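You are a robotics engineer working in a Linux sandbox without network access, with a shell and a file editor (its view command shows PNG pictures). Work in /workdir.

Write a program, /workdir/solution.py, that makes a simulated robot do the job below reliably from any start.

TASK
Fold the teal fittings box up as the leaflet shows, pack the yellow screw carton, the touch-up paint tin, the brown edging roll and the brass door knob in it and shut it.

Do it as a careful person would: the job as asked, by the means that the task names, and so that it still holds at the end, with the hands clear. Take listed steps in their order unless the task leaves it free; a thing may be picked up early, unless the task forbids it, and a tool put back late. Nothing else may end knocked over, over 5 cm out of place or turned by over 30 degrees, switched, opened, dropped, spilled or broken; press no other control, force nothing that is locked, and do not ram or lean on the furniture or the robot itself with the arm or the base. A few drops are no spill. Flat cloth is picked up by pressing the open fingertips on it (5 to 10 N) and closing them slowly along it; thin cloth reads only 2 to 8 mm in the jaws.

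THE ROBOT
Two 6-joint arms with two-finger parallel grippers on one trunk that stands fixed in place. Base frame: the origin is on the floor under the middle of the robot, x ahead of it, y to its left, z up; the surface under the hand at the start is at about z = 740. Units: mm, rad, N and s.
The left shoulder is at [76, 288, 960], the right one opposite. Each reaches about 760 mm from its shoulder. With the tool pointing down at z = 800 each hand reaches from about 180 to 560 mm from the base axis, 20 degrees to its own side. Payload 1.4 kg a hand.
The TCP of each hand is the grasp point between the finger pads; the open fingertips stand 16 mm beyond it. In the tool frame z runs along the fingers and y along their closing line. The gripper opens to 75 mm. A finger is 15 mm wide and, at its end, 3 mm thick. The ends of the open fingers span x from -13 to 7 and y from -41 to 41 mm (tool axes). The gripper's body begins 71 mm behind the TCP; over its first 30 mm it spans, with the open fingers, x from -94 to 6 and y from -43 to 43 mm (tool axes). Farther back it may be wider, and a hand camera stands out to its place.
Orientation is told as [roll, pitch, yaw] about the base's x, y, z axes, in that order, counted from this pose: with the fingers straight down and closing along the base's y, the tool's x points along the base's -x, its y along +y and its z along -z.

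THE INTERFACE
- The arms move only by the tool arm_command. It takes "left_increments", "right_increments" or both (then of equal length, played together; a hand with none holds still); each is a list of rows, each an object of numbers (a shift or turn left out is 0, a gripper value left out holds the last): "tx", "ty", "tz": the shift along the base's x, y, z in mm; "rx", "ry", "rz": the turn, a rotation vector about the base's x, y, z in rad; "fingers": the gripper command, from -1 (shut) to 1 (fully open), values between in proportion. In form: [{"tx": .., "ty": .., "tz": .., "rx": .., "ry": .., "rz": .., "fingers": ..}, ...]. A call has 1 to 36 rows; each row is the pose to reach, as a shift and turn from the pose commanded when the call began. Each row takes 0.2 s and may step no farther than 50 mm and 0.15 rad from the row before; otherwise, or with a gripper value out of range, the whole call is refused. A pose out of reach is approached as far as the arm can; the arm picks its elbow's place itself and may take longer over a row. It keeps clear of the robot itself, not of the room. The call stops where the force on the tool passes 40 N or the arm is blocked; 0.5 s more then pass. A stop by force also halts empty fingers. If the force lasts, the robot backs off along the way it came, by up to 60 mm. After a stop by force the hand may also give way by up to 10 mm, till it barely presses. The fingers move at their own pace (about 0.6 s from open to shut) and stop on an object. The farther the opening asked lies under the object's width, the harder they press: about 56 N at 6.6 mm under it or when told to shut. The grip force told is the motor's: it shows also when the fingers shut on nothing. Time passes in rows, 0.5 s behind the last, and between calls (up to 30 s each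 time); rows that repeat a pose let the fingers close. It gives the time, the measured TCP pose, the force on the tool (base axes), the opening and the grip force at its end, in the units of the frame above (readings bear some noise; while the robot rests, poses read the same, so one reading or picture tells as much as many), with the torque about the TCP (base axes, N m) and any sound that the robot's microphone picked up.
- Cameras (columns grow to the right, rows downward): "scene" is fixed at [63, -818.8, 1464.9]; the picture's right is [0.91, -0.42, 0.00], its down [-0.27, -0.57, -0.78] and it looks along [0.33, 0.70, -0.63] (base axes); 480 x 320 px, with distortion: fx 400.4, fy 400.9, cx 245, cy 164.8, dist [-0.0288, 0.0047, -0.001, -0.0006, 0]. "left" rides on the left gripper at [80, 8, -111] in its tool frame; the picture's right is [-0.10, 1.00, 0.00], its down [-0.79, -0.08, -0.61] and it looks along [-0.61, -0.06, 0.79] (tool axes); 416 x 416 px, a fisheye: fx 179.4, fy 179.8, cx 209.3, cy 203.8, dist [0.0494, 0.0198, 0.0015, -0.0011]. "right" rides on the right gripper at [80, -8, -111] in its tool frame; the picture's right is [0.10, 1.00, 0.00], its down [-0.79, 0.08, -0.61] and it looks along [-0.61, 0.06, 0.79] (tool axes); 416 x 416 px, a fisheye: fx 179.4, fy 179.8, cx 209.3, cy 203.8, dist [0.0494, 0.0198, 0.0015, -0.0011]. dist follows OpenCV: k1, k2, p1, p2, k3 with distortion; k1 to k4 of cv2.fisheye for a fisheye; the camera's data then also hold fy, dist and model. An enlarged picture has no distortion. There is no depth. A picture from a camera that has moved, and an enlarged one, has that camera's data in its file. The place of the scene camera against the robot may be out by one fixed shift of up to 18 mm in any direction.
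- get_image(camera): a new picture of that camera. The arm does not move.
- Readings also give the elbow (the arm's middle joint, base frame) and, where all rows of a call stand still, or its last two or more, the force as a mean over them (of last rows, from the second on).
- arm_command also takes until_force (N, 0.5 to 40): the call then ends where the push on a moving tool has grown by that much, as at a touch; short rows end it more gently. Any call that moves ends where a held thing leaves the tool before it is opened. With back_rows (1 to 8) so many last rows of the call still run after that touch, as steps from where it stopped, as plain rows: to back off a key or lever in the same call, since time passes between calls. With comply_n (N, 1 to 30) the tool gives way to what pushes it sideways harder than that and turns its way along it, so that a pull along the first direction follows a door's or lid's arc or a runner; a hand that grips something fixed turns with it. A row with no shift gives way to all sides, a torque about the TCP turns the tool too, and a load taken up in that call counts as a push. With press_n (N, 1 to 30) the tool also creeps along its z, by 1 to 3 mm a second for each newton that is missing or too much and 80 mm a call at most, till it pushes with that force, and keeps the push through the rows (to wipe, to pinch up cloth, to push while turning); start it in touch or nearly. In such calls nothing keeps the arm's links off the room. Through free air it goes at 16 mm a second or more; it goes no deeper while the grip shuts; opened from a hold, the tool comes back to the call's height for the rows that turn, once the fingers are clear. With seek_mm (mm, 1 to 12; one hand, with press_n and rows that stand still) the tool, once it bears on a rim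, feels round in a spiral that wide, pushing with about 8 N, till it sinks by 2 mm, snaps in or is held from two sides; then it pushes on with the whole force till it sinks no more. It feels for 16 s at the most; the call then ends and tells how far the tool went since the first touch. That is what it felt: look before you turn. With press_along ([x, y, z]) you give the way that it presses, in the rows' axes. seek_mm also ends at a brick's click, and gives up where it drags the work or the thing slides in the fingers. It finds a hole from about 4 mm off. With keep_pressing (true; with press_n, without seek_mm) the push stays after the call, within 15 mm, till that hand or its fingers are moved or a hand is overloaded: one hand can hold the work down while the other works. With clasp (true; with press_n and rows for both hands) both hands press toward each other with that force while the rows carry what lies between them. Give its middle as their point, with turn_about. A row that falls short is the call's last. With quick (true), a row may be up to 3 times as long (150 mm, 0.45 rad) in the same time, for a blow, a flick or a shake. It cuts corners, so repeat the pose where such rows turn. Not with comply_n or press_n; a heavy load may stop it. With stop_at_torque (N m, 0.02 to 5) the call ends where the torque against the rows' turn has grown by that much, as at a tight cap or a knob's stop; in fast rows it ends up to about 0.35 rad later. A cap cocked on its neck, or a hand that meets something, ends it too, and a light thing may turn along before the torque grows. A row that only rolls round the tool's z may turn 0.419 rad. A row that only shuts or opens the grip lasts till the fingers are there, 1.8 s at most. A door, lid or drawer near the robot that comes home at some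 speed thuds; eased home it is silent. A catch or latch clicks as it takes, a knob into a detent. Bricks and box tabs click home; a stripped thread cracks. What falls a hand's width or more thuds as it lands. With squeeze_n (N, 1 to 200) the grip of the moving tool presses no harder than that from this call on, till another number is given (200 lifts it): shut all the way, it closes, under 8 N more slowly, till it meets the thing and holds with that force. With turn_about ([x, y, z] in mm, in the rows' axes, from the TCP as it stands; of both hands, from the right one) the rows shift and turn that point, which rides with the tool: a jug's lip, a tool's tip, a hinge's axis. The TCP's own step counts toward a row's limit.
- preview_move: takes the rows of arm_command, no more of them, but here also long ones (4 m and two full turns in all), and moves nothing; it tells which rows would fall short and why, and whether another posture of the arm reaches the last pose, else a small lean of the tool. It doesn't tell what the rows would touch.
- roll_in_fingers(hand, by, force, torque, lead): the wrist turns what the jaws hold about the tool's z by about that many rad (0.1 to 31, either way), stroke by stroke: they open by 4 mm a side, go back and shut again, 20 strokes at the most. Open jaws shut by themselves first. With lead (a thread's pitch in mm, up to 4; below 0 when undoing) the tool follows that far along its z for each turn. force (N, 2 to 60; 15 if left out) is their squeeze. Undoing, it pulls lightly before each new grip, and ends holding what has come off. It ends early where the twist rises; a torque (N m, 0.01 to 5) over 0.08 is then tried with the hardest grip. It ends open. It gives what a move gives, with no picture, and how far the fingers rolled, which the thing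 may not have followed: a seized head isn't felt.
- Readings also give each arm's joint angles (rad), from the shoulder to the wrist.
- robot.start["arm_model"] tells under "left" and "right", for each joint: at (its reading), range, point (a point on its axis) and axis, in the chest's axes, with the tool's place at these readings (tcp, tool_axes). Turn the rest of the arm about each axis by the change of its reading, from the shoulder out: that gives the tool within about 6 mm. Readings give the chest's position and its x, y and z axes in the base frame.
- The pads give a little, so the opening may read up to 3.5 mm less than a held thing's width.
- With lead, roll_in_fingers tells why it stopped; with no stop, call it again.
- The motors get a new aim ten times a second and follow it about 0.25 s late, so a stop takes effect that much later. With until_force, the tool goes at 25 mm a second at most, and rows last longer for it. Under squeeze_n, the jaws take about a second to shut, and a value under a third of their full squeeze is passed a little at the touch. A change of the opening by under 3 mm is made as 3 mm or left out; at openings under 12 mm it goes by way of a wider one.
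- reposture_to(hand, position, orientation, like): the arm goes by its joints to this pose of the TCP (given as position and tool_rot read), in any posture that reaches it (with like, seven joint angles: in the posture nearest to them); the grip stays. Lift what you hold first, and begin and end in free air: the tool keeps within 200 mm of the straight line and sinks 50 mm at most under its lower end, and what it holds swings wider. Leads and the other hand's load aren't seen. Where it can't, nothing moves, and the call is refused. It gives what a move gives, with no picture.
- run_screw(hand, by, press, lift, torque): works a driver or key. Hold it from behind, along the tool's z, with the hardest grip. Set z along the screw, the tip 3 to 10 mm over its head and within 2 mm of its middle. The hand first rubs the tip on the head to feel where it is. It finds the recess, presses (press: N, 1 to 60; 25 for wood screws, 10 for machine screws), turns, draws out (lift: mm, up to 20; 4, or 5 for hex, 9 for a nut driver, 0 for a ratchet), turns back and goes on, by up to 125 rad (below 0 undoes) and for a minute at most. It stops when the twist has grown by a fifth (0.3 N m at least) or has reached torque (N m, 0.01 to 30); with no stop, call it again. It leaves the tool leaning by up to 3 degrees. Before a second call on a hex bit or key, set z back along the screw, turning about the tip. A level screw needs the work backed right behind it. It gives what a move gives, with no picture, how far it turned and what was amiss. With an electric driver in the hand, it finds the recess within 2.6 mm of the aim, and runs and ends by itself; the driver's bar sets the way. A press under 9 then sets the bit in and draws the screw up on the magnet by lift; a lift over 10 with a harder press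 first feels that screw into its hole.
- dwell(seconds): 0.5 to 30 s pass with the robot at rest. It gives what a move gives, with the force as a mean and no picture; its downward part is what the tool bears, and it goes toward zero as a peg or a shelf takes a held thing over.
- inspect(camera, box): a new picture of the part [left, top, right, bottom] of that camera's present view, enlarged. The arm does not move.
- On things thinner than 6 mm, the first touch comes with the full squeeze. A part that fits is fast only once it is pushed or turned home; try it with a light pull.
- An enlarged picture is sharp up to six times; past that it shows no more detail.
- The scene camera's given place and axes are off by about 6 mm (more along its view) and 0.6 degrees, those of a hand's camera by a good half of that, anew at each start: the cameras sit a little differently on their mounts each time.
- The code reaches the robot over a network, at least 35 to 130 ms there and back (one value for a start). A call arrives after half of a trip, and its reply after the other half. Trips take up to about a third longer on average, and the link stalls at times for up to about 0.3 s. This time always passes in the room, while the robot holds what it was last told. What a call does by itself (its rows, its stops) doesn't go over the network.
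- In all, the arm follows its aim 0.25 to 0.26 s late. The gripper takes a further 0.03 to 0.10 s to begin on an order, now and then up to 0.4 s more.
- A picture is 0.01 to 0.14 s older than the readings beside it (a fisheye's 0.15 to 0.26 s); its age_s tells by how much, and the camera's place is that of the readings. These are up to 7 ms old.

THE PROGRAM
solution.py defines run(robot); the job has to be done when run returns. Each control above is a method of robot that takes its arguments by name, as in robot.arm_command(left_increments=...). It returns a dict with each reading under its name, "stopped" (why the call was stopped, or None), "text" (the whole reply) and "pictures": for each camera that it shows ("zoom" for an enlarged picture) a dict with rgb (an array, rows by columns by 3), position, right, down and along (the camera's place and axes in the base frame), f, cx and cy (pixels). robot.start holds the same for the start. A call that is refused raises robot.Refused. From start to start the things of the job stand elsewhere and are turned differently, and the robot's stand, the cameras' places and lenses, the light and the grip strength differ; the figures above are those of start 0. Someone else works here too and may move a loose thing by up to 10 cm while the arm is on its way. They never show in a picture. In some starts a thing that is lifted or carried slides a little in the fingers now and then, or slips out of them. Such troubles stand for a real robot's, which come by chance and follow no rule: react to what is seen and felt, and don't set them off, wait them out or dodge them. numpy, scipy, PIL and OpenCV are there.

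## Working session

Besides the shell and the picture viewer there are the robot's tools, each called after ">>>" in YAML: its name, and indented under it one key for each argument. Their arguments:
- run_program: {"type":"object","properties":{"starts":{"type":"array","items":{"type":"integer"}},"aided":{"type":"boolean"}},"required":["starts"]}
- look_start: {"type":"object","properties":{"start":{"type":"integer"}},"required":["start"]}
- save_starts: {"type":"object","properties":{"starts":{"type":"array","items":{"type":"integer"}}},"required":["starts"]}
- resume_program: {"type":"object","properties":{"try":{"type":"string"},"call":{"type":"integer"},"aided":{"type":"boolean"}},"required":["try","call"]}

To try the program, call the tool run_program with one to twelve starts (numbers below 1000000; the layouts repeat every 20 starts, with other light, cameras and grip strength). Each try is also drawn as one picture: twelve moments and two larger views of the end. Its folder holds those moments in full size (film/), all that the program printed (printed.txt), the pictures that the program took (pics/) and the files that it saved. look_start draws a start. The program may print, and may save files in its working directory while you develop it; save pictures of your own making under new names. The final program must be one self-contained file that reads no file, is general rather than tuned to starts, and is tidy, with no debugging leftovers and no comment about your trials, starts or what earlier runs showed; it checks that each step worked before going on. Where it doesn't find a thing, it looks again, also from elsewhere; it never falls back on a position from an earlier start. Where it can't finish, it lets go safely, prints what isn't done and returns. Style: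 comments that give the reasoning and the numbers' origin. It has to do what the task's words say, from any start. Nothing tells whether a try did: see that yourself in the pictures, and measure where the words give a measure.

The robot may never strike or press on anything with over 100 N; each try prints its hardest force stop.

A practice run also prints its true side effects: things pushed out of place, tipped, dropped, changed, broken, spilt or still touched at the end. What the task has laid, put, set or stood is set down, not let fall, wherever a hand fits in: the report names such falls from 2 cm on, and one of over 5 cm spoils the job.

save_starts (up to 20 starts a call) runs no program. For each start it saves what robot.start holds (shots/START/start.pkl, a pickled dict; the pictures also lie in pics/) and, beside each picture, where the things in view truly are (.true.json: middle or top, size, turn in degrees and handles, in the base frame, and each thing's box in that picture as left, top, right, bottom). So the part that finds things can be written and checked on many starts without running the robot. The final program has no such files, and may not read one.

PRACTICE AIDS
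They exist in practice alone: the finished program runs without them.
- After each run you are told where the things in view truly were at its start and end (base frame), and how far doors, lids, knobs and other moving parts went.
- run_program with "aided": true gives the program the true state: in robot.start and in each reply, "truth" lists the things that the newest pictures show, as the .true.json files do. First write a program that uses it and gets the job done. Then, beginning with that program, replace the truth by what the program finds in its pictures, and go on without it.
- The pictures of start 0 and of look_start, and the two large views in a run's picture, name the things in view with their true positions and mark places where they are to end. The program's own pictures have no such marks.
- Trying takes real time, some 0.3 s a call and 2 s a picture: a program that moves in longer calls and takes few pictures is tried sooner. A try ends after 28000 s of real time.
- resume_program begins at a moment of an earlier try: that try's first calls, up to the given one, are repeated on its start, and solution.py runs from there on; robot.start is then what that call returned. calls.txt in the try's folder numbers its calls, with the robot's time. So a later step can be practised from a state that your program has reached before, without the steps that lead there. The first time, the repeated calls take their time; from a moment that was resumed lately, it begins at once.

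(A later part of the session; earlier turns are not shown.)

```bash
cd /workdir && cat src/p3_box.py src/p4_eyes.py
```

```text
# ---------------------------------------------------------------- the box

CARD = 3.0
WALL_TOP = 51.1                             # height of the folded walls

# The flat blank as measured: u runs from the middle of the base toward the lid, v to the left.
# A panel hangs on its parent by a crease through a point, and points away from it in a direction.
Panel = namedtuple('Panel', 'parent hinge length outline')


def make_panel(parent, crease, direction, length, outline):
    hinge = shift(*crease, CARD / 2) @ rot(2, direction - 90)   # x along the crease, y outward
    return Panel(parent, hinge, length, np.array(outline, float))


def both_halves(half):
    return half + [(u, -v) for u, v in reversed(half)]


PANELS = {
    'base': make_panel(None, (0, 0), 0, 0, both_halves([(-76.5, 96.5), (76.5, 96.5)])),
    'front wall': make_panel('base', (-76.5, 0), 180, 48.1, both_halves([(-124.6, 98), (-76.5, 98)])),
    'wall top': make_panel('front wall', (-124.6, 0), 180, 6.6, both_halves([(-131.2, 95), (-124.6, 95)])),
    'inner wall': make_panel('wall top', (-131.2, 0), 180, 47.5, both_halves(
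        [(-178.7, 37), (-181.3, 38), (-181.3, 70), (-178.7, 71), (-178.7, 91.2), (-131.2, 93.5)])),
    'back wall': make_panel('base', (76.5, 0), 0, 48.1, both_halves([(76.5, 98), (124.6, 98)])),
    'lid': make_panel('back wall', (124.6, 0), 0, 143.4, both_halves([(124.6, 92), (268, 92)])),
    'flap': make_panel('lid', (268, 0), 0, 38, both_halves([(268, 88), (306, 76)])),
}
for _side, _name in SIDE_NAME.items():
    for _part, _parent, _crease, _direction, _length, _outline in (
            ('side', 'base', (0, 96.5), 90, 48, [(-73.2, 96.5), (-73.2, 144.6), (73.2, 144.6), (73.2, 96.5)]),
            ('front ear', _name + ' side', (-73.2, 122), 180, 60,
             [(-73.2, 99.5), (-133.9, 99.5), (-133.9, 133), (-116, 142.8), (-73.2, 142.8)]),
            ('back ear', _name + ' side', (73.2, 122), 0, 54,
             [(73.2, 99.5), (127.2, 100), (127.2, 132.5), (108, 142.8), (73.2, 142.8)]),
            ('wing', 'lid', (205, 92), 90, 40,
             [(130, 92), (132.3, 99.5), (140.4, 111.5), (155.3, 123.4), (173, 131.7), (244, 132.3), (259.5, 92)])):
        PANELS[f'{_name} {_part}'] = make_panel(_parent, (_crease[0], _crease[1] * _side), _direction * _side,
                                                _length, np.array(_outline) * [1, _side])
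PARTS = list(PANELS)
CREASES = PARTS[1:]


def lineage(part):
    """The part and the panels that it hangs on, down to the base."""
    return [part] + lineage(PANELS[part].parent) if part else []


def sample_blank():
    """A map of the panels at 1 mm, and points along their edges: place, outward normal, panel, cut or crease."""
    labels = np.full((320, 520), -1, np.int16)
    for i, panel in enumerate(PANELS.values()):
        cv2.fillPoly(labels, [np.round((panel.outline + MAP_ORIGIN) * 8).astype(np.int32)], i, shift=3)
    places, normals, owners, cut = [], [], [], []
    for i, (part, panel) in enumerate(PANELS.items()):
        hinges = [p.hinge for name, p in PANELS.items() if p.parent and part in (name, p.parent)]
        for a, b in zip(panel.outline, np.roll(panel.outline, -1, 0)):
            length = norm(b - a)
            normal = unit(b - a) @ [[0, 1], [-1, 0]]
            if cv2.pointPolygonTest(panel.outline.astype(np.float32), ((a + b) / 2 + normal / 2).tolist(), False) > 0:
                normal = -normal
            folded = any(abs((np.array([a, b]) - h[:2, 3]) @ h[:2, 1]).max() < 0.1 for h in hinges)
            for along in sweep(3, length - 3, 8) if length > 9 else ():
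                places.append([*(a + (b - a) * along / length), CARD / 2])
                normals.append([*normal, 0])
                owners.append(i)
                cut.append(not folded)
    return labels, np.array(places), np.array(normals), np.array(owners), np.array(cut)


MAP_ORIGIN = np.array([200, 160])
LABELS, EDGE_PLACE, EDGE_NORMAL, EDGE_OWNER, EDGE_CUT = sample_blank()
# CARRIES[i, j]: crease j moves panel i.
CARRIES = np.array([[crease in lineage(part) for crease in CREASES] for part in PARTS])


def panel_frame(part, angles):
    """Takes a panel's points on the flat blank to their place in the box's frame."""
    panel = PANELS[part]
    if not panel.parent:
        return np.eye(4)
    return panel_frame(panel.parent, angles) @ panel.hinge @ rot(0, angles[part]) @ np.linalg.inv(panel.hinge)


def crease_frame(part, angles):
    """On the part's crease: x along it, y where the part would lie flat, z its parent's inner face."""
    return panel_frame(PANELS[part].parent, angles) @ PANELS[part].hinge


def table_pose(x, y, yaw):
    return shift(x, y, TABLE) @ rot(2, yaw)


class Shape:
    """The box at one place (x, y, yaw) with its creases at given angles."""

    def __init__(self, place, angles):
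        self.place, self.angles = np.array(place), dict(angles)
        self.pose = table_pose(*place)
        self.frames = np.array([self.pose @ panel_frame(part, self.angles) for part in PARTS])

    def edges(self):
        frames = self.frames[EDGE_OWNER]
        return np.einsum('nij,nj->ni', frames[:, :3, :3], EDGE_PLACE) + frames[:, :3, 3]

    def points(self):
        """Points all over the card, for clearance tests."""
        rows, columns = np.nonzero(LABELS[::16, ::16] >= 0)
        flat = np.c_[np.c_[columns, rows] * 16 - MAP_ORIGIN, np.full(len(rows), CARD / 2), np.ones(len(rows))]
        inner = np.einsum('nij,nj->ni', self.frames[LABELS[rows * 16, columns * 16]], flat)[:, :3]
        return np.vstack([inner, self.edges()])

    def depth(self, eye, rays, parts=PARTS):
        """How many of its own lengths each ray runs before it meets the card (inf if never)."""
        nearest = np.full(len(rays), np.inf)
        for i in map(PARTS.index, parts):
            frame = self.frames[i]
            start, way = (eye - frame[:3, 3]) @ frame[:3, :3], rays @ frame[:3, :3]
            run = (CARD / 2 - start[2]) / np.where(abs(way[:, 2]) > 1e-9, way[:, 2], 1e-9)
            column, row = (np.clip(start[k] + run * way[:, k] + MAP_ORIGIN[k] + 0.5, 0, LABELS.shape[1 - k] - 1)
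                           .astype(int) for k in (0, 1))
            nearest = np.where((run > 0) & (LABELS[row, column] == i), np.minimum(nearest, run), nearest)
        return nearest


# ---------------------------------------------------------------- seeing

# The filter's state: the box's place, its creases, then per arm 21 joint errors and
# the camera's mount (shift, turn), and last the scene camera's mount.
PLACE, ANGLES = slice(0, 3), slice(3, 3 + len(CREASES))
ERRORS = {LEFT: slice(17, 38), RIGHT: slice(38, 59)}
MOUNT = {LEFT: slice(59, 65), RIGHT: slice(65, 71), None: slice(71, 77)}
LEFTOVER = 0.003                            # rad a joint that no model of the arm explains
ARM_GUESS = [0] * 6 + [-0.0015] * 6 + [0.003, 0.008, 0.010] + [0] * 6
ARM_DOUBT = [0.04] * 6 + [0.002] * 6 + [0.002, 0.004, 0.005] + [LEFTOVER] * 6
WOOD = np.array([130, 103, 85])             # the table's colour in neutral light
# Warmth is red against green and blue: the card reads about -0.3, wood 0.14 and the grey robot 0.
TEAL_BELOW, WOOD_ABOVE = -0.17, 0.07
FINGER_CORNER = (5, 39.6, 0)                # of the open fingers, as the hand's camera sees them


def warmth_of(rgb):
    red, rest = rgb[..., 0], rgb[..., 1:].mean(-1)
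    return (red - rest) / (red + rest + 30)


def white_balance(picture):
    """Gains that undo a camera's colour cast; most of what is warm in a picture is the table."""
    rgb = cv2.blur(np.asarray(picture['rgb'], np.float32), (5, 5))
    wood = rgb[(warmth_of(rgb) > 0.06) & (rgb[..., 0] > 70)]
    return (WOOD / np.median(wood, 0) if len(wood) > 1000 else np.ones(3)).astype(np.float32)


class View:
    """A picture, with what is needed to correct its camera's pose."""

    def __init__(self, picture, gains, arm=None):
        self.side = arm and arm.side
        self.rgb = np.asarray(picture['rgb'], np.float32) * gains
        self.teal = self.rgb[..., 1:].mean(-1) - self.rgb[..., 0]
        self.warmth = warmth_of(cv2.GaussianBlur(self.rgb, (0, 0), 0.7))
        self.focal = np.array([picture['f'], picture.get('fy', picture['f'])])
        self.middle = np.array([picture['cx'], picture['cy']]) - 0.5     # pixel 0 has its middle at 0.5
        self.lens = picture['dist'] if picture.get('model') == 'fisheye' else None
        axes = Rotation.from_matrix(np.c_[picture['right'], picture['down'], picture['along']]).as_matrix()
        self.given = self.pose = make_pose(axes, picture['position'])
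        if arm:
            self.joints, self.terms = arm.joints, arm.error_terms(arm.joints)
            self.on_tip = np.linalg.inv(chain(arm.side, arm.joints)[0]) @ self.given

    def correct(self, state):
        mount = state[MOUNT[self.side]]
        pose = self.given
        if self.side:
            tip, self.pivots, self.axes = chain(self.side, self.joints + self.terms @ state[ERRORS[self.side]])
            pose = tip @ self.on_tip
        self.pose = pose @ make_pose(Rotation.from_rotvec(mount[3:]).as_matrix(), mount[:3])
        self.eye = self.pose[:3, 3]

    def bend(self, angle):
        return angle * np.polyval([*self.lens[::-1], 1], angle ** 2)

    def project(self, points, pose=None):
        pose = self.pose if pose is None else pose
        local = (points - pose[:3, 3]) @ pose[:3, :3]
        if self.lens is None:
            scale = 1 / np.maximum(local[..., 2], 1e-3)
        else:
            off_axis = norm(local[..., :2]) + 1e-9
            scale = self.bend(np.minimum(np.arctan2(off_axis, local[..., 2]), 1.6)) / off_axis
        return self.middle + self.focal * local[..., :2] * scale[..., None]

    def sample(self, image, points, pose=None):
        pixels = self.project(points, pose)
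        return map_coordinates(image, [pixels[..., 1], pixels[..., 0]], order=1)

    def in_sight(self, points):
        """Within the lens's circle, and not behind the hand's own gripper."""
        x, y = np.moveaxis((self.project(points) - self.middle) / self.focal, -1, 0)
        return (np.hypot(x, y) < 1.12) & ((y < -0.15) | (abs(x) > 0.75) | ((y < 0.3) & (abs(x) < 0.17)))

    def verdicts(self):
        """Rays through every third pixel that shows card (+1) or wood (-1)."""
        verdict = card_or_wood(self.warmth[::3, ::3])
        rows, columns = np.nonzero(verdict)
        flat = (np.c_[columns, rows] * 3 - self.middle) / self.focal
        if self.lens is not None:
            angles = np.linspace(0, 1.5, 60)
            flat = unit(flat) * np.tan(np.interp(norm(flat), self.bend(angles), angles))[:, None]
        return np.c_[flat, np.ones(len(flat))] @ self.pose[:3, :3].T, verdict[rows, columns]

    def camera_slopes(self, points, across):
        """How far each point seems to move along its direction, per unit of each state that moves the camera."""
        slopes = np.zeros((len(points), MOUNT[None].stop))
        slopes[:, MOUNT[self.side]] = -np.c_[across @ self.pose[:3, :3],
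                                             np.cross(points - self.eye, across) @ self.pose[:3, :3]]
        if self.side:
            slopes[:, ERRORS[self.side]] = -turn_slopes(points, across, self.pivots, self.axes) @ self.terms
        return slopes

    def expect_edges(self, shape):
        """The edges that should show: outlines against the table, and cut edges against more card."""
        frames = shape.frames[EDGE_OWNER, :3, :3]
        outward, face = np.einsum('nij,nj->ni', frames, EDGE_NORMAL), frames[:, :, 2]
        points = shape.edges()
        rays = points - self.eye
        pixel = norm(rays) / self.focal[0]
        across = unit(np.cross(rays, np.cross(outward, face)))
        cut_width = CARD * -(unit(rays) * outward).sum(1) * EDGE_CUT
        margin = across * np.maximum(2.5 * pixel, 3)[:, None]
        in_front, before, behind = (shape.depth(self.eye, rays + k * margin) for k in (0, -1, 1))
        visible = in_front > 1 - 6 / norm(rays)
        outline = visible & (np.isfinite(before) != np.isfinite(behind))
        line = visible & np.isfinite(before + behind) & (cut_width > np.maximum(0.8 * pixel, 1.5))
        across[np.isfinite(behind)] *= -1
        # The tan core of a cut edge shows from 0.4 mm above the card's middle; else the near face bounds the teal.
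        points = points - face * (np.sign((rays * face).sum(1)) * np.where(cut_width > 0, 0.4 * outline, CARD / 2))[:, None]
        keep = outline | line
        return points[keep], across[keep], pixel[keep], line[keep], EDGE_OWNER[keep]

    def find_edges(self, shape, covariance, reach):
        """Slopes, offsets (mm) and their doubts for the edges found within reach (mm) of where they should be."""
        points, across, pixel, line, owner = self.expect_edges(shape)
        slopes = self.camera_slopes(points, across)
        hinges = np.array([shape.frames[PARTS.index(part)] @ PANELS[part].hinge for part in CREASES])
        slopes[:, :2] = across[:, :2]
        slopes[:, 2:3] = np.radians(turn_slopes(points, across, shape.pose[None, :3, 3], shape.pose[None, :3, 2]))
        slopes[:, ANGLES] = np.radians(turn_slopes(points, across, hinges[:, :3, 3], hinges[:, :3, 0])) * CARRIES[owner]
        limit = np.minimum(reach, 3 * np.sqrt(((slopes @ covariance) * slopes).sum(1))) / pixel + 1.5
        steps = np.arange(-np.ceil(limit.max(initial=1)) - 3, np.ceil(limit.max(initial=1)) + 3.1, 0.5)
        tracks = points[:, None] + across[:, None] * (pixel[:, None] * steps)[..., None]
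        teal, warmth = self.sample(self.teal, tracks), self.sample(self.warmth, tracks)
        card_before, card_behind = warmth[:, :-12] < TEAL_BELOW, warmth[:, 12:] < TEAL_BELOW
        outline_score = (teal[:, 4:-8] - teal[:, 8:-4]) * (card_before & (warmth[:, 12:] > WOOD_ABOVE))
        line_score = (np.minimum(warmth[:, 6:-6] - warmth[:, :-12], warmth[:, 6:-6] - warmth[:, 12:]) * 200
                      * (card_before & card_behind))
        score = np.where(line[:, None], line_score, outline_score)
        score = score * (score > 12) * np.clip(1 - (steps[6:-6] / limit[:, None]) ** 4, 0, 1)
        best, index = score.argmax(1), np.arange(len(score))
        window = best[:, None] + np.arange(1, 12)
        fall, rise = teal[index[:, None], window], warmth[index[:, None], window]
        high, low = fall[:, :2].mean(1), fall[:, -2:].mean(1)
        rise = np.maximum(rise - rise[:, [0, -1]].max(1)[:, None], 0) + 1e-6
        fine = np.where(line, rise @ np.arange(-5, 6) / rise.sum(1),
                        np.clip((fall.mean(1) - low) / np.maximum(high - low, 1), 0, 1) * 11 - 5.5) / 2
        found = score[index, best] > 0
        return slopes[found], ((steps[best + 6] + fine) * pixel)[found], np.hypot(0.8 * pixel, 1.0)[found]

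    def outline_tally(self, shape):
        """How many points of the outline the picture bears out, and how many it belies."""
        points, across, pixel, line, _ = self.expect_edges(shape)
        margin = across * (2.5 * pixel + 2)[:, None]
        inside, outside = (card_or_wood(self.sample(self.warmth, (points + k * margin)[~line])) for k in (-1, 1))
        return np.array([(inside - outside == 2).sum(), ((inside < 0) | (outside > 0)).sum()])


def card_or_wood(warmth):
    return (warmth < TEAL_BELOW).astype(np.float32) - (warmth > WOOD_ABOVE)


def turn_slopes(points, across, pivots, axes):
    """How far points move along their directions per rad of turn about each axis."""
    return np.einsum('njk,jk->nj', np.cross(points[:, None] - pivots, across[:, None]), axes)


def ground(xs, ys, height):
    return np.stack(np.broadcast_arrays(xs[None], ys[:, None], TABLE + height), -1)


CELL = 4                                    # mm, of all maps of the table
MAP_X, MAP_Y = np.arange(100, 900, CELL), np.arange(-700, 700, CELL)


class Eyes:
    """The Kalman filter."""

    def __init__(self, arms):
        self.arms = arms
        self.state = np.array([400, 0, 0] + [0] * len(CREASES) + ARM_GUESS * 2 + [0] * 18, float)
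        self.covariance = np.diag(np.square([30, 30, 5] + [0.2] * len(CREASES) + ARM_DOUBT * 2
                                            + ([3] * 3 + [0.005] * 3) * 2 + [12] * 3 + [0.01] * 3))
        self.publish()

    def publish(self):
        self.box = Shape(self.state[PLACE], zip(CREASES, self.state[ANGLES]))
        for side, arm in self.arms.items():
            arm.errors = self.state[ERRORS[side]].copy()

    def forget(self, index, value, doubt):
        self.covariance[index, :] = self.covariance[:, index] = 0
        self.state[index], self.covariance[index, index] = value, doubt ** 2

    def expect(self, part, angle, doubt):
        self.forget(ANGLES.start + CREASES.index(part), angle, doubt)
        self.publish()

    def expect_place(self, place, doubt):
        for index, value in enumerate(place):
            self.forget(index, value, doubt if index < 2 else doubt / 3)
        self.publish()

    def doubt(self, part):
        index = ANGLES.start + CREASES.index(part)
        return np.sqrt(self.covariance[index, index])

    def admit(self, views):
        """A hand in a new pose has new leftover errors."""
        for view in views:
            if view.side:
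                for index in range(ERRORS[view.side].stop - 6, ERRORS[view.side].stop):
                    self.forget(index, 0, LEFTOVER)
        self.aim(views)

    def aim(self, views):
        self.publish()
        for view in views:
            view.correct(self.state)

    def fit(self, views, reaches=(25, 12, 6, 3)):
        """The filter's update, iterated while the search for edges narrows and outliers lose weight."""
        prior, prior_weight = self.state.copy(), np.linalg.inv(self.covariance)
        for reach in reaches:
            slopes, offsets, doubts = map(np.concatenate, zip(
                *[view.find_edges(self.box, self.covariance, reach) for view in views]))
            step = np.zeros(len(prior))
            for _ in range(6):
                weights = 1 / (1 + ((offsets - slopes @ step) / np.maximum(doubts, reach / 4)) ** 2) / doubts ** 2
                weight = prior_weight + slopes.T @ (slopes * weights[:, None])
                step = np.linalg.solve(weight, slopes.T @ (weights * offsets) - prior_weight @ (self.state - prior))
            self.state += step
            self.aim(views)
        self.covariance = np.linalg.inv(weight)

    def scan(self, views, parts, choices):
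        """Of the sets of angles for these creases, take the one whose outline covers most card and least wood."""
        moving = [part for part in PARTS if set(parts) & set(lineage(part))]
        choices = np.reshape(choices, (-1, len(parts)))
        shapes = [Shape(self.box.place, {**self.box.angles, **dict(zip(parts, angles))}) for angles in choices]
        # Where the outlines tell nothing, the expected angles win: a degree counts as 3 mm^2.
        scores = -3 * norm(choices - [self.box.angles[part] for part in parts])
        for view in views:
            rays, verdicts = view.verdicts()
            free = np.isinf(self.box.depth(view.eye, rays, [part for part in PARTS if part not in moving]))
            rays, verdicts = rays[free], verdicts[free]
            area = (3 * norm(self.box.pose[:3, 3] - view.eye) / view.focal[0]) ** 2
            scores += [min(area, 25) * verdicts[np.isfinite(shape.depth(view.eye, rays, moving))].sum() for shape in shapes]
        return choices[scores.argmax()]

    def search(self, views, turns):
        """Slide and turn the box's outline over the whole table, as each camera sees it."""
        x, y, yaw = self.box.place
        around = np.arange(-90, 91) * CELL
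        patch = ground(x + around, y + around, CARD).reshape(-1, 3)
        scores = np.zeros((len(turns), len(MAP_Y), len(MAP_X)))
        for view in views:
            seen = card_or_wood(view.sample(view.warmth, ground(MAP_X, MAP_Y, CARD)))
            inside = np.isfinite(self.box.depth(view.eye, patch - view.eye)).reshape(181, 181).astype(np.float32)
            pattern = 2 * inside - cv2.dilate(inside, np.ones((13, 13)))
            for score, turn in zip(scores, turns):
                turned = cv2.warpAffine(pattern, cv2.getRotationMatrix2D((90, 90), -float(turn), 1), (181, 181))
                score += cv2.filter2D(seen, -1, turned, borderType=cv2.BORDER_CONSTANT)
        turn, row, column = np.unravel_index(scores.argmax(), scores.shape)
        return MAP_X[column], MAP_Y[row], yaw + turns[turn]

    def agrees(self, views):
        borne_out, belied = sum(view.outline_tally(self.box) for view in views)
        return borne_out >= 15 and belied < 0.12 * borne_out

    def fit_mount(self, views):
        """The open fingertips stand in every picture of a hand and show how its camera really sits."""
        view, offsets = views[0], np.arange(-12, 12, 0.25)
        for sign in (1, -1):
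            corner = np.array(FINGER_CORNER) * [1, sign, 1]
            right = unit(np.cross(view.on_tip[:3, 1], corner - view.on_tip[:3, 3]))
            down = unit(np.cross(corner - view.on_tip[:3, 3], right))
            patch = corner + offsets[None, :, None] * right + offsets[:, None, None] * down
            # Only the finger is dark in all the pictures.
            light = np.percentile([v.sample(v.rgb.sum(-1), patch, v.on_tip) for v in views], 70, axis=0)
            dark = light < (np.percentile(light[-30:], 10) + np.median(light[:15])) / 2
            top = np.argmax(dark.sum(1) >= 6)
            if not 0 < top < 80:
                continue
            seen = np.array([offsets[np.nonzero(dark[top:top + 10])[1]].mean(), offsets[top]])
            across, arm = np.array([right, down]), corner - view.on_tip[:3, 3]
            slopes = np.zeros((2, len(self.state)))
            slopes[:, MOUNT[view.side]] = -np.c_[across @ view.on_tip[:3, :3], np.cross(arm, across) @ view.on_tip[:3, :3]]
            gain = self.covariance @ slopes.T @ np.linalg.inv(slopes @ self.covariance @ slopes.T + 0.4 ** 2 * np.eye(2))
            self.state += gain @ (seen - slopes @ self.state)
            self.covariance -= gain @ slopes @ self.covariance
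        self.publish()
```

```bash
cd /workdir && cat src/p5_room.py src/p6_worker.py dev/v1.py dev/load.py dev/devlog.py dev/s1.py
```

```text
# ---------------------------------------------------------------- the things to pack

def yellowness(view):
    return np.clip(((view.rgb[..., 1] - view.rgb[..., 2]) / (view.rgb.sum(-1) + 30) - 0.08) / 0.08, 0, 1)


def tealness(view):
    return np.clip(-view.warmth / 0.15, 0, 1)


def brownness(view):
    red, green, _ = np.moveaxis(cv2.GaussianBlur(view.rgb, (0, 0), 0.7), -1, 0)
    return np.clip(((red - green) / (red + green + 1) - 0.12) / 0.06, 0, 1)


# Seen by its colour: the face at a height, its half-sizes (one if round), a hole in it, and how far
# down the colour goes on.  Gripped across a width.
Thing = namedtuple('Thing', 'colour height half hole skirt width')
THINGS = {
    'screw carton': Thing(yellowness, 24, (31, 21), 0, 24, 42),
    'paint tin': Thing(tealness, 30, (21,), 0, 4, 42),
    'edging roll': Thing(brownness, 22, (27,), 13, 22, 54),
    'door knob': Thing(yellowness, 19, (16,), 0, 4, 32),
}


def thing_pattern(thing, yaw, drift, cell):
    """Weights that give the mean colour on the thing less the mean around it; drift is where its foot appears."""
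    around = np.arange(-60, 61, cell)
    inside = np.zeros((len(around),) * 2, np.float32)
    for part in np.linspace(0, thing.skirt / thing.height, 6):
        x, y = around[None] - part * drift[0], around[:, None] - part * drift[1]
        if len(thing.half) == 1:
            depth = thing.half[0] - np.hypot(x, y)
        else:
            depth = np.minimum(thing.half[0] - abs(x * cosd(yaw) + y * sind(yaw)),
                               thing.half[1] - abs(y * cosd(yaw) - x * sind(yaw)))
        inside = np.maximum(inside, np.clip(depth / cell + 0.5, 0, 1))
    rim = cv2.dilate(inside, cv2.getStructuringElement(cv2.MORPH_ELLIPSE, (2 * (10 // cell) + 1,) * 2)) - inside
    inside *= np.hypot(around[None], around[:, None]) >= thing.hole
    return (inside / inside.sum() - rim / rim.sum()).astype(np.float32)


def best_match(seen, thing, xs, ys, yaws, drift=(0, 0), allowed=True):
    yaws = yaws if len(thing.half) > 1 else [0]
    scores = np.array([cv2.filter2D(seen.astype(np.float32), -1, thing_pattern(thing, yaw, drift, xs[1] - xs[0]))
                       for yaw in yaws]) * allowed
    turn, row, column = np.unravel_index(scores.argmax(), scores.shape)
    return np.array([xs[column], ys[row], yaws[turn]], float), scores.max()


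def spot_thing(thing, views, allowed):
    """The best place for the thing on the whole table; steep, near views count most."""
    points = ground(MAP_X, MAP_Y, thing.height)
    weights = np.array([view.in_sight(points) * (view.eye[2] - TABLE) ** 2 / norm(points - view.eye) ** 4 for view in views])
    seen = np.array([view.sample(thing.colour(view), points) for view in views])
    return best_match((seen * weights).sum(0) / (weights.sum(0) + 1e-8), thing, MAP_X, MAP_Y, np.arange(0, 180, 15),
                      allowed=allowed)


def pinpoint_thing(thing, view, near, floor=0):
    """The thing's place within 25 mm of where it is thought to be, from one close picture."""
    around = np.arange(-85, 86)
    xs, ys = near[0] + around, near[1] + around
    seen = view.sample(thing.colour(view), ground(xs, ys, floor + thing.height))
    drift = (view.eye[:2] - near[:2]) * thing.height / (view.eye[2] - TABLE - floor)
    allowed = np.hypot(around[None], around[:, None]) < 25
    place, _ = best_match(seen, thing, xs, ys, np.arange(0, 180, 12), drift, allowed)
    return best_match(seen, thing, xs, ys, place[2] + np.arange(-8, 9, 2), drift, allowed)


# ---------------------------------------------------------------- keeping clear

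# The hand as balls in the fingertips' frame: x, y, z, radius, and the share of the opening added to y.
HAND = np.array([(0, 0, -8, 8, k / 2) for k in (1, -1)] + [(-30, 4 * k, -42, 12, k / 2) for k in (1, -1)]
                + [(x, y * k, z, 12, 0) for x, y, z in ((-91, 43, -124), (-3, 55, -113), (-47, 50, -118), (-75, 25, -85))
                   for k in (1, -1)]
                + [(-47, 0, -150, 38, 0), (-47, 0, -217, 55, 0), (86, 0, -135, 22, 0), (50, 0, -151, 10, 0), (20, 0, -158, 10, 0)])
FINGER_BALLS = 4
TRUNK_X, TRUNK_Z = 160, 880                 # the robot's own mounting block
AMPLE = 20                                  # mm of clearance past which more is no better


def balls(side, poses, gap):
    """Centres and radii of balls that hold the hand and the forearm, and the joint angles."""
    joints = solve(side, poses)
    pivots = chain(side, joints)[1]
    hand = apply(poses, HAND[:, :3] + np.outer(HAND[:, 4], [0, gap, 0]))
    forearm = pivots[..., 3:4, :] + np.linspace(0, 1, 5)[:, None] * (pivots[..., 2:3, :] - pivots[..., 3:4, :])
    return np.concatenate([hand, forearm], -2), np.r_[HAND[:, 3], 60, [38] * 4], joints


def gap_between(centres, radii, others, other_radii):
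    """Least distance between two sets of balls, for each of a stack of the first."""
    distances = norm(centres[..., :, None, :] - others[..., None, :, :])
    return (distances - radii[:, None] - other_radii).min((-1, -2))


class Room:
    """What stands on the table, and where the table ends."""

    def __init__(self):
        self.free = np.full((len(MAP_Y), len(MAP_X)), 200.0)    # distance to anything that must stay untouched
        self.edge = (0, 0)                                      # the near edge, as x = a y + b
        self.things = {}                                        # name: x, y, yaw

    def chart(self, views, box):
        """Table is what shows as wood from several sides; what never does, beyond the near edge, stands on it."""
        points = ground(MAP_X, MAP_Y, 0)
        seen = np.array([card_or_wood(view.sample(view.warmth, points)) for view in views])
        sight = np.array([view.in_sight(points) for view in views])
        wood = ((seen > 0) & sight).sum(0) >= np.maximum(0.4 * sight.sum(0), 1)
        blank = np.isfinite(box.depth(np.array([400, 0, 1e5]), points.reshape(-1, 3) - [400, 0, 1e5]))
        table = cv2.morphologyEx((wood | blank.reshape(wood.shape)).astype(np.uint8), cv2.MORPH_OPEN, np.ones((5, 5)))
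        rows = abs(MAP_Y) < 450
        ys, xs = MAP_Y[rows], MAP_X[table[rows].argmax(1)]
        slope = np.median((xs[100:] - xs[:-100]) / (100 * CELL))
        self.edge = slope, np.median(xs - slope * ys)
        # Patches narrower than 60 mm are the things to pack, their shadows and the table's joints.
        taken = ((table == 0) & (self.inside_edge(points) > 120)).astype(np.uint8)
        self.free = CELL * distance_transform_edt(cv2.morphologyEx(taken, cv2.MORPH_OPEN, np.ones((15, 15))) == 0)

    def distance(self, points):
        rows = np.clip((points[..., 1] - MAP_Y[0]) / CELL + 0.5, 0, len(MAP_Y) - 1).astype(int)
        columns = np.clip((points[..., 0] - MAP_X[0]) / CELL + 0.5, 0, len(MAP_X) - 1).astype(int)
        return self.free[rows, columns]

    def inside_edge(self, points):
        return points[..., 0] - np.polyval(self.edge, points[..., 1])

    def clearance(self, side, poses, gap=40, things=()):
        """The tightest margin at each pose, in mm; a joint's last rad counts as 150 mm."""
        centres, radii, joints = balls(side, poses, gap)
        x, z = centres[..., 0], centres[..., 2]
        margins = [150 * (np.minimum(joints - JOINT_LOW, JOINT_HIGH - joints) - 0.05),
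                   np.maximum(x - TRUNK_X, z - TRUNK_Z) - np.minimum(radii, 25) - 5,
                   2 * (z - radii - TABLE)[..., FINGER_BALLS:],
                   np.maximum(self.distance(centres), z - TABLE - 280) - radii - 8]
        margins += [np.maximum(norm(centres[..., :2] - self.things[name][:2]) - 34, z - TABLE - 30) - radii
                    for name in things]
        return np.concatenate(margins, -1).min(-1)


# ---------------------------------------------------------------- getting about

def mirrored(side, x, y, z, heading, tilt, roll):
    """A pose given for the left hand, for either hand."""
    return shift(x, y * side, z) @ pointing(heading * side, tilt, roll * side)


# Out of the other arm's way, with the camera turned to the box.
REST = (300, 470, 860, 25, 0, -25)
# First the table from high up, then the blank from low down, in poses as varied as those of the work.
HIGH_VIEWS = [(340, 230, 930, -20, 0, 0), (440, 150, 900, -70, 0, 0), (490, 260, 900, 0, 30, 0),
              (420, 260, 900, 85, 0, 0), (400, 420, 900, 10, 0, 0)]
LOW_VIEWS = [(420, 110, 820, 0, 20, -40), (490, 60, 830, -25, 35, 0), (430, 60, 820, 0, 25, 35),
             (380, 40, 820, -30, 0, 0), (420, 80, 820, 55, -15, 0), (340, 120, 820, -110, 0, 0)]


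class Worker:
    """Moves about and looks, whatever the job."""

    def __init__(self, robot):
        self.motion = Motion(robot)
        self.arms = self.motion.arms
        self.move, self.settle = self.motion.move, self.motion.settle
        self.eyes = Eyes(self.arms)
        self.room = Room()
        self.scene = View(robot.start['pictures']['scene'])

    @property
    def box(self):
        return self.eyes.box

    def other(self, arm):
        return self.arms[-arm.side]

    def route(self, arm, goal):
        """Up, across by the joints and down again, as low as the box, the room and the other arm allow."""
        start, other = arm.aim(), self.other(arm)
        others = balls(other.side, other.aim(), other.width)[:2]
        card, home = self.box.points()[::2], np.array([330, 330 * arm.side])
        best = -np.inf, None
        for back, height in itertools.product((0, 50, 120), (815, 850, 890, 940, 1000)):
            ends = [make_pose(pose[:3, :3], [*(pose[:2, 3] + back * unit(home - pose[:2, 3])), max(pose[2, 3], height)])
                    for pose in (start, goal)]
            first, last = solve(arm.side, np.array(ends))
            across = chain(arm.side, np.linspace(first, last, int(abs(last - first).max() / 0.15) + 2))[0]
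            poses = np.array([blend(start, ends[0], 0.6), *ends, *across, blend(goal, ends[1], 0.6)])
            centres, radii, _ = balls(arm.side, poses, max(arm.gap, 40))
            # Near its two ends a path may be as close to the card as they are.
            leeway = np.maximum(0, 45 - np.minimum(*[norm(poses[:, :3, 3] - end[:3, 3]) for end in (start, goal)]))
            score = min(AMPLE, self.room.clearance(arm.side, poses, arm.gap, self.room.things).min(),
                        gap_between(centres, radii, *others).min() - 15,
                        (gap_between(centres, radii, card, 0) + leeway).min()) - height / 60 - back / 30
            if score > best[0]:
                best = score, [ends[0], *across[1:-1], ends[1], goal]
        return best[1]

    def travel(self, arm, goal, gap=None):
        self.move({arm: [Way(pose, gap) for pose in self.route(arm, goal)]}, step=35, turn=7, hold=1, squeeze=200)
        if not arm.in_step:
            self.motion.get_in_step(arm)

    def rest(self, arm):
        pose = mirrored(arm.side, *REST)
        if norm(arm.aim()[:3, 3] - pose[:3, 3]) > 20:
            self.travel(arm, pose, 75)

    def picture(self, arm):
        return View(self.motion.call('get_image', camera=arm.name)['pictures'][arm.name], arm)

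    def scene_picture(self):
        """The scene camera's view of the box, enlarged."""
        self.scene.correct(self.eyes.state)
        pixels = self.scene.project(self.box.points())
        low, high = np.clip([pixels.min(0) - 25, pixels.max(0) + 25], 0, self.scene.rgb.shape[1::-1]).astype(int)
        return View(self.motion.call('inspect', camera='scene', box=[*low.tolist(), *high.tolist()])['pictures']['zoom'])


exec(open('dev/rep.py').read())
ims=[];D={}
FULL=dict(zip(THINGS,('yellow screw carton','touch-up paint tin','brown edging roll','brass door knob')))
for run in RUNS:
    st,V=views_of(run); E=calibrate(V)
    for s in(1,-1): E.state[ERRORS[s]][-6:]=0
    E.aim(V); D[run]=(V,E)
    H=[v for i,v in enumerate(V[:24]) if i%12<5]
    R=Room(); R.chart(H,E.box); G=ground(MAP_X,MAP_Y,0)
    im=np.dstack([(R.free==0)*255,np.clip(R.free,0,200)*(R.inside_edge(G)>0),R.free*0]).astype(np.uint8)
    for p in E.box.edges(): im[int((p[1]+700)/4),int(max(p[0]-100,0)/4)]=255
    T=V[-1].truth; o=[]; tp=trueplace(T); X=table_pose(*E.box.place)@np.linalg.inv(table_pose(*tp))
    allowed=(R.free>25)&(R.inside_edge(G)>0)
    for n,t in THINGS.items():
        p,sc=spot_thing(t,H,allowed); c=apply(X,T[FULL[n]]['centre']); allowed=allowed&(norm(G[...,:2]-p[:2])>45)
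        cv2.circle(im,(int((p[0]-100)/4),int((p[1]+700)/4)),5,(0,0,255),-1)
        v=min([v for v in V[:24] if v.in_sight(c)],key=lambda v:norm(v.eye-c)); p2,s2=pinpoint_thing(t,v,p)
        o+=[n[-4:],p[:2]-c[:2],round(float(sc),2),p2[:2]-c[:2],round(float(s2),2),round((p2[2]-T[FULL[n]]['yaw']-E.box.place[2]+tp[2]+90)%180-90) if 'cart' in n else '','|']
    print(run[9:],np.round(R.edge,2).tolist(),*o)
    ims.append(np.ascontiguousarray(im.transpose(1,0,2)[::-1,::-1]))
pickle.dump(D,open('/tmp/D.pkl','wb'))
sheet(ims,4)
import glob,pickle,json,sys,os,time
for _f in sorted(glob.glob('/workdir/src/p*.py')): exec(compile(open(_f).read(),_f,'exec'))
np.set_printoptions(precision=1,suppress=True,linewidth=200)

# ======== dev logging
import pickle, sys, os, time
np.set_printoptions(precision=1,suppress=True,linewidth=200)
LOG=[]; NCALL=[0]; TRUTH={}
_call=Motion.call
def _logged(self,name,**kw):
    r=_call(self,name,**kw); NCALL[0]+=1
    for t in r.get('truth',[]): TRUTH[t['name']]=(NCALL[0],t)
    LOG.append(dict(n=NCALL[0],name=name,kw=kw,r=r,sense={s:a.sense.copy() for s,a in self.arms.items()},errors={s:a.errors.copy() for s,a in self.arms.items()},wanted={s:a.wanted.copy() for s,a in self.arms.items()}))
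    odd=[l for l in r['text'].split('\n') if l and not l.startswith(('stops so far','t:','left_','right_','chest','left joints','right joints'))]
    if odd and name=='arm_command': print('   !!',NCALL[0],[o[:150] for o in odd])
    return r
Motion.call=_logged
def save(robot): pickle.dump((dict(robot.start),LOG),open('log.pkl','wb'))
def run(robot):
    try:
        w=Worker(robot)
        for a in w.arms.values(): w.motion.get_in_step(a)
        w.rest(w.arms[RIGHT])
        for s in(LEFT,RIGHT):
            a=w.arms[s]
            for v in HIGH_VIEWS+LOW_VIEWS:
                w.travel(a,mirrored(s,*v),75); w.picture(a)
            w.rest(a); w.picture(a)
        w.scene_picture()
    finally: save(robot)
```

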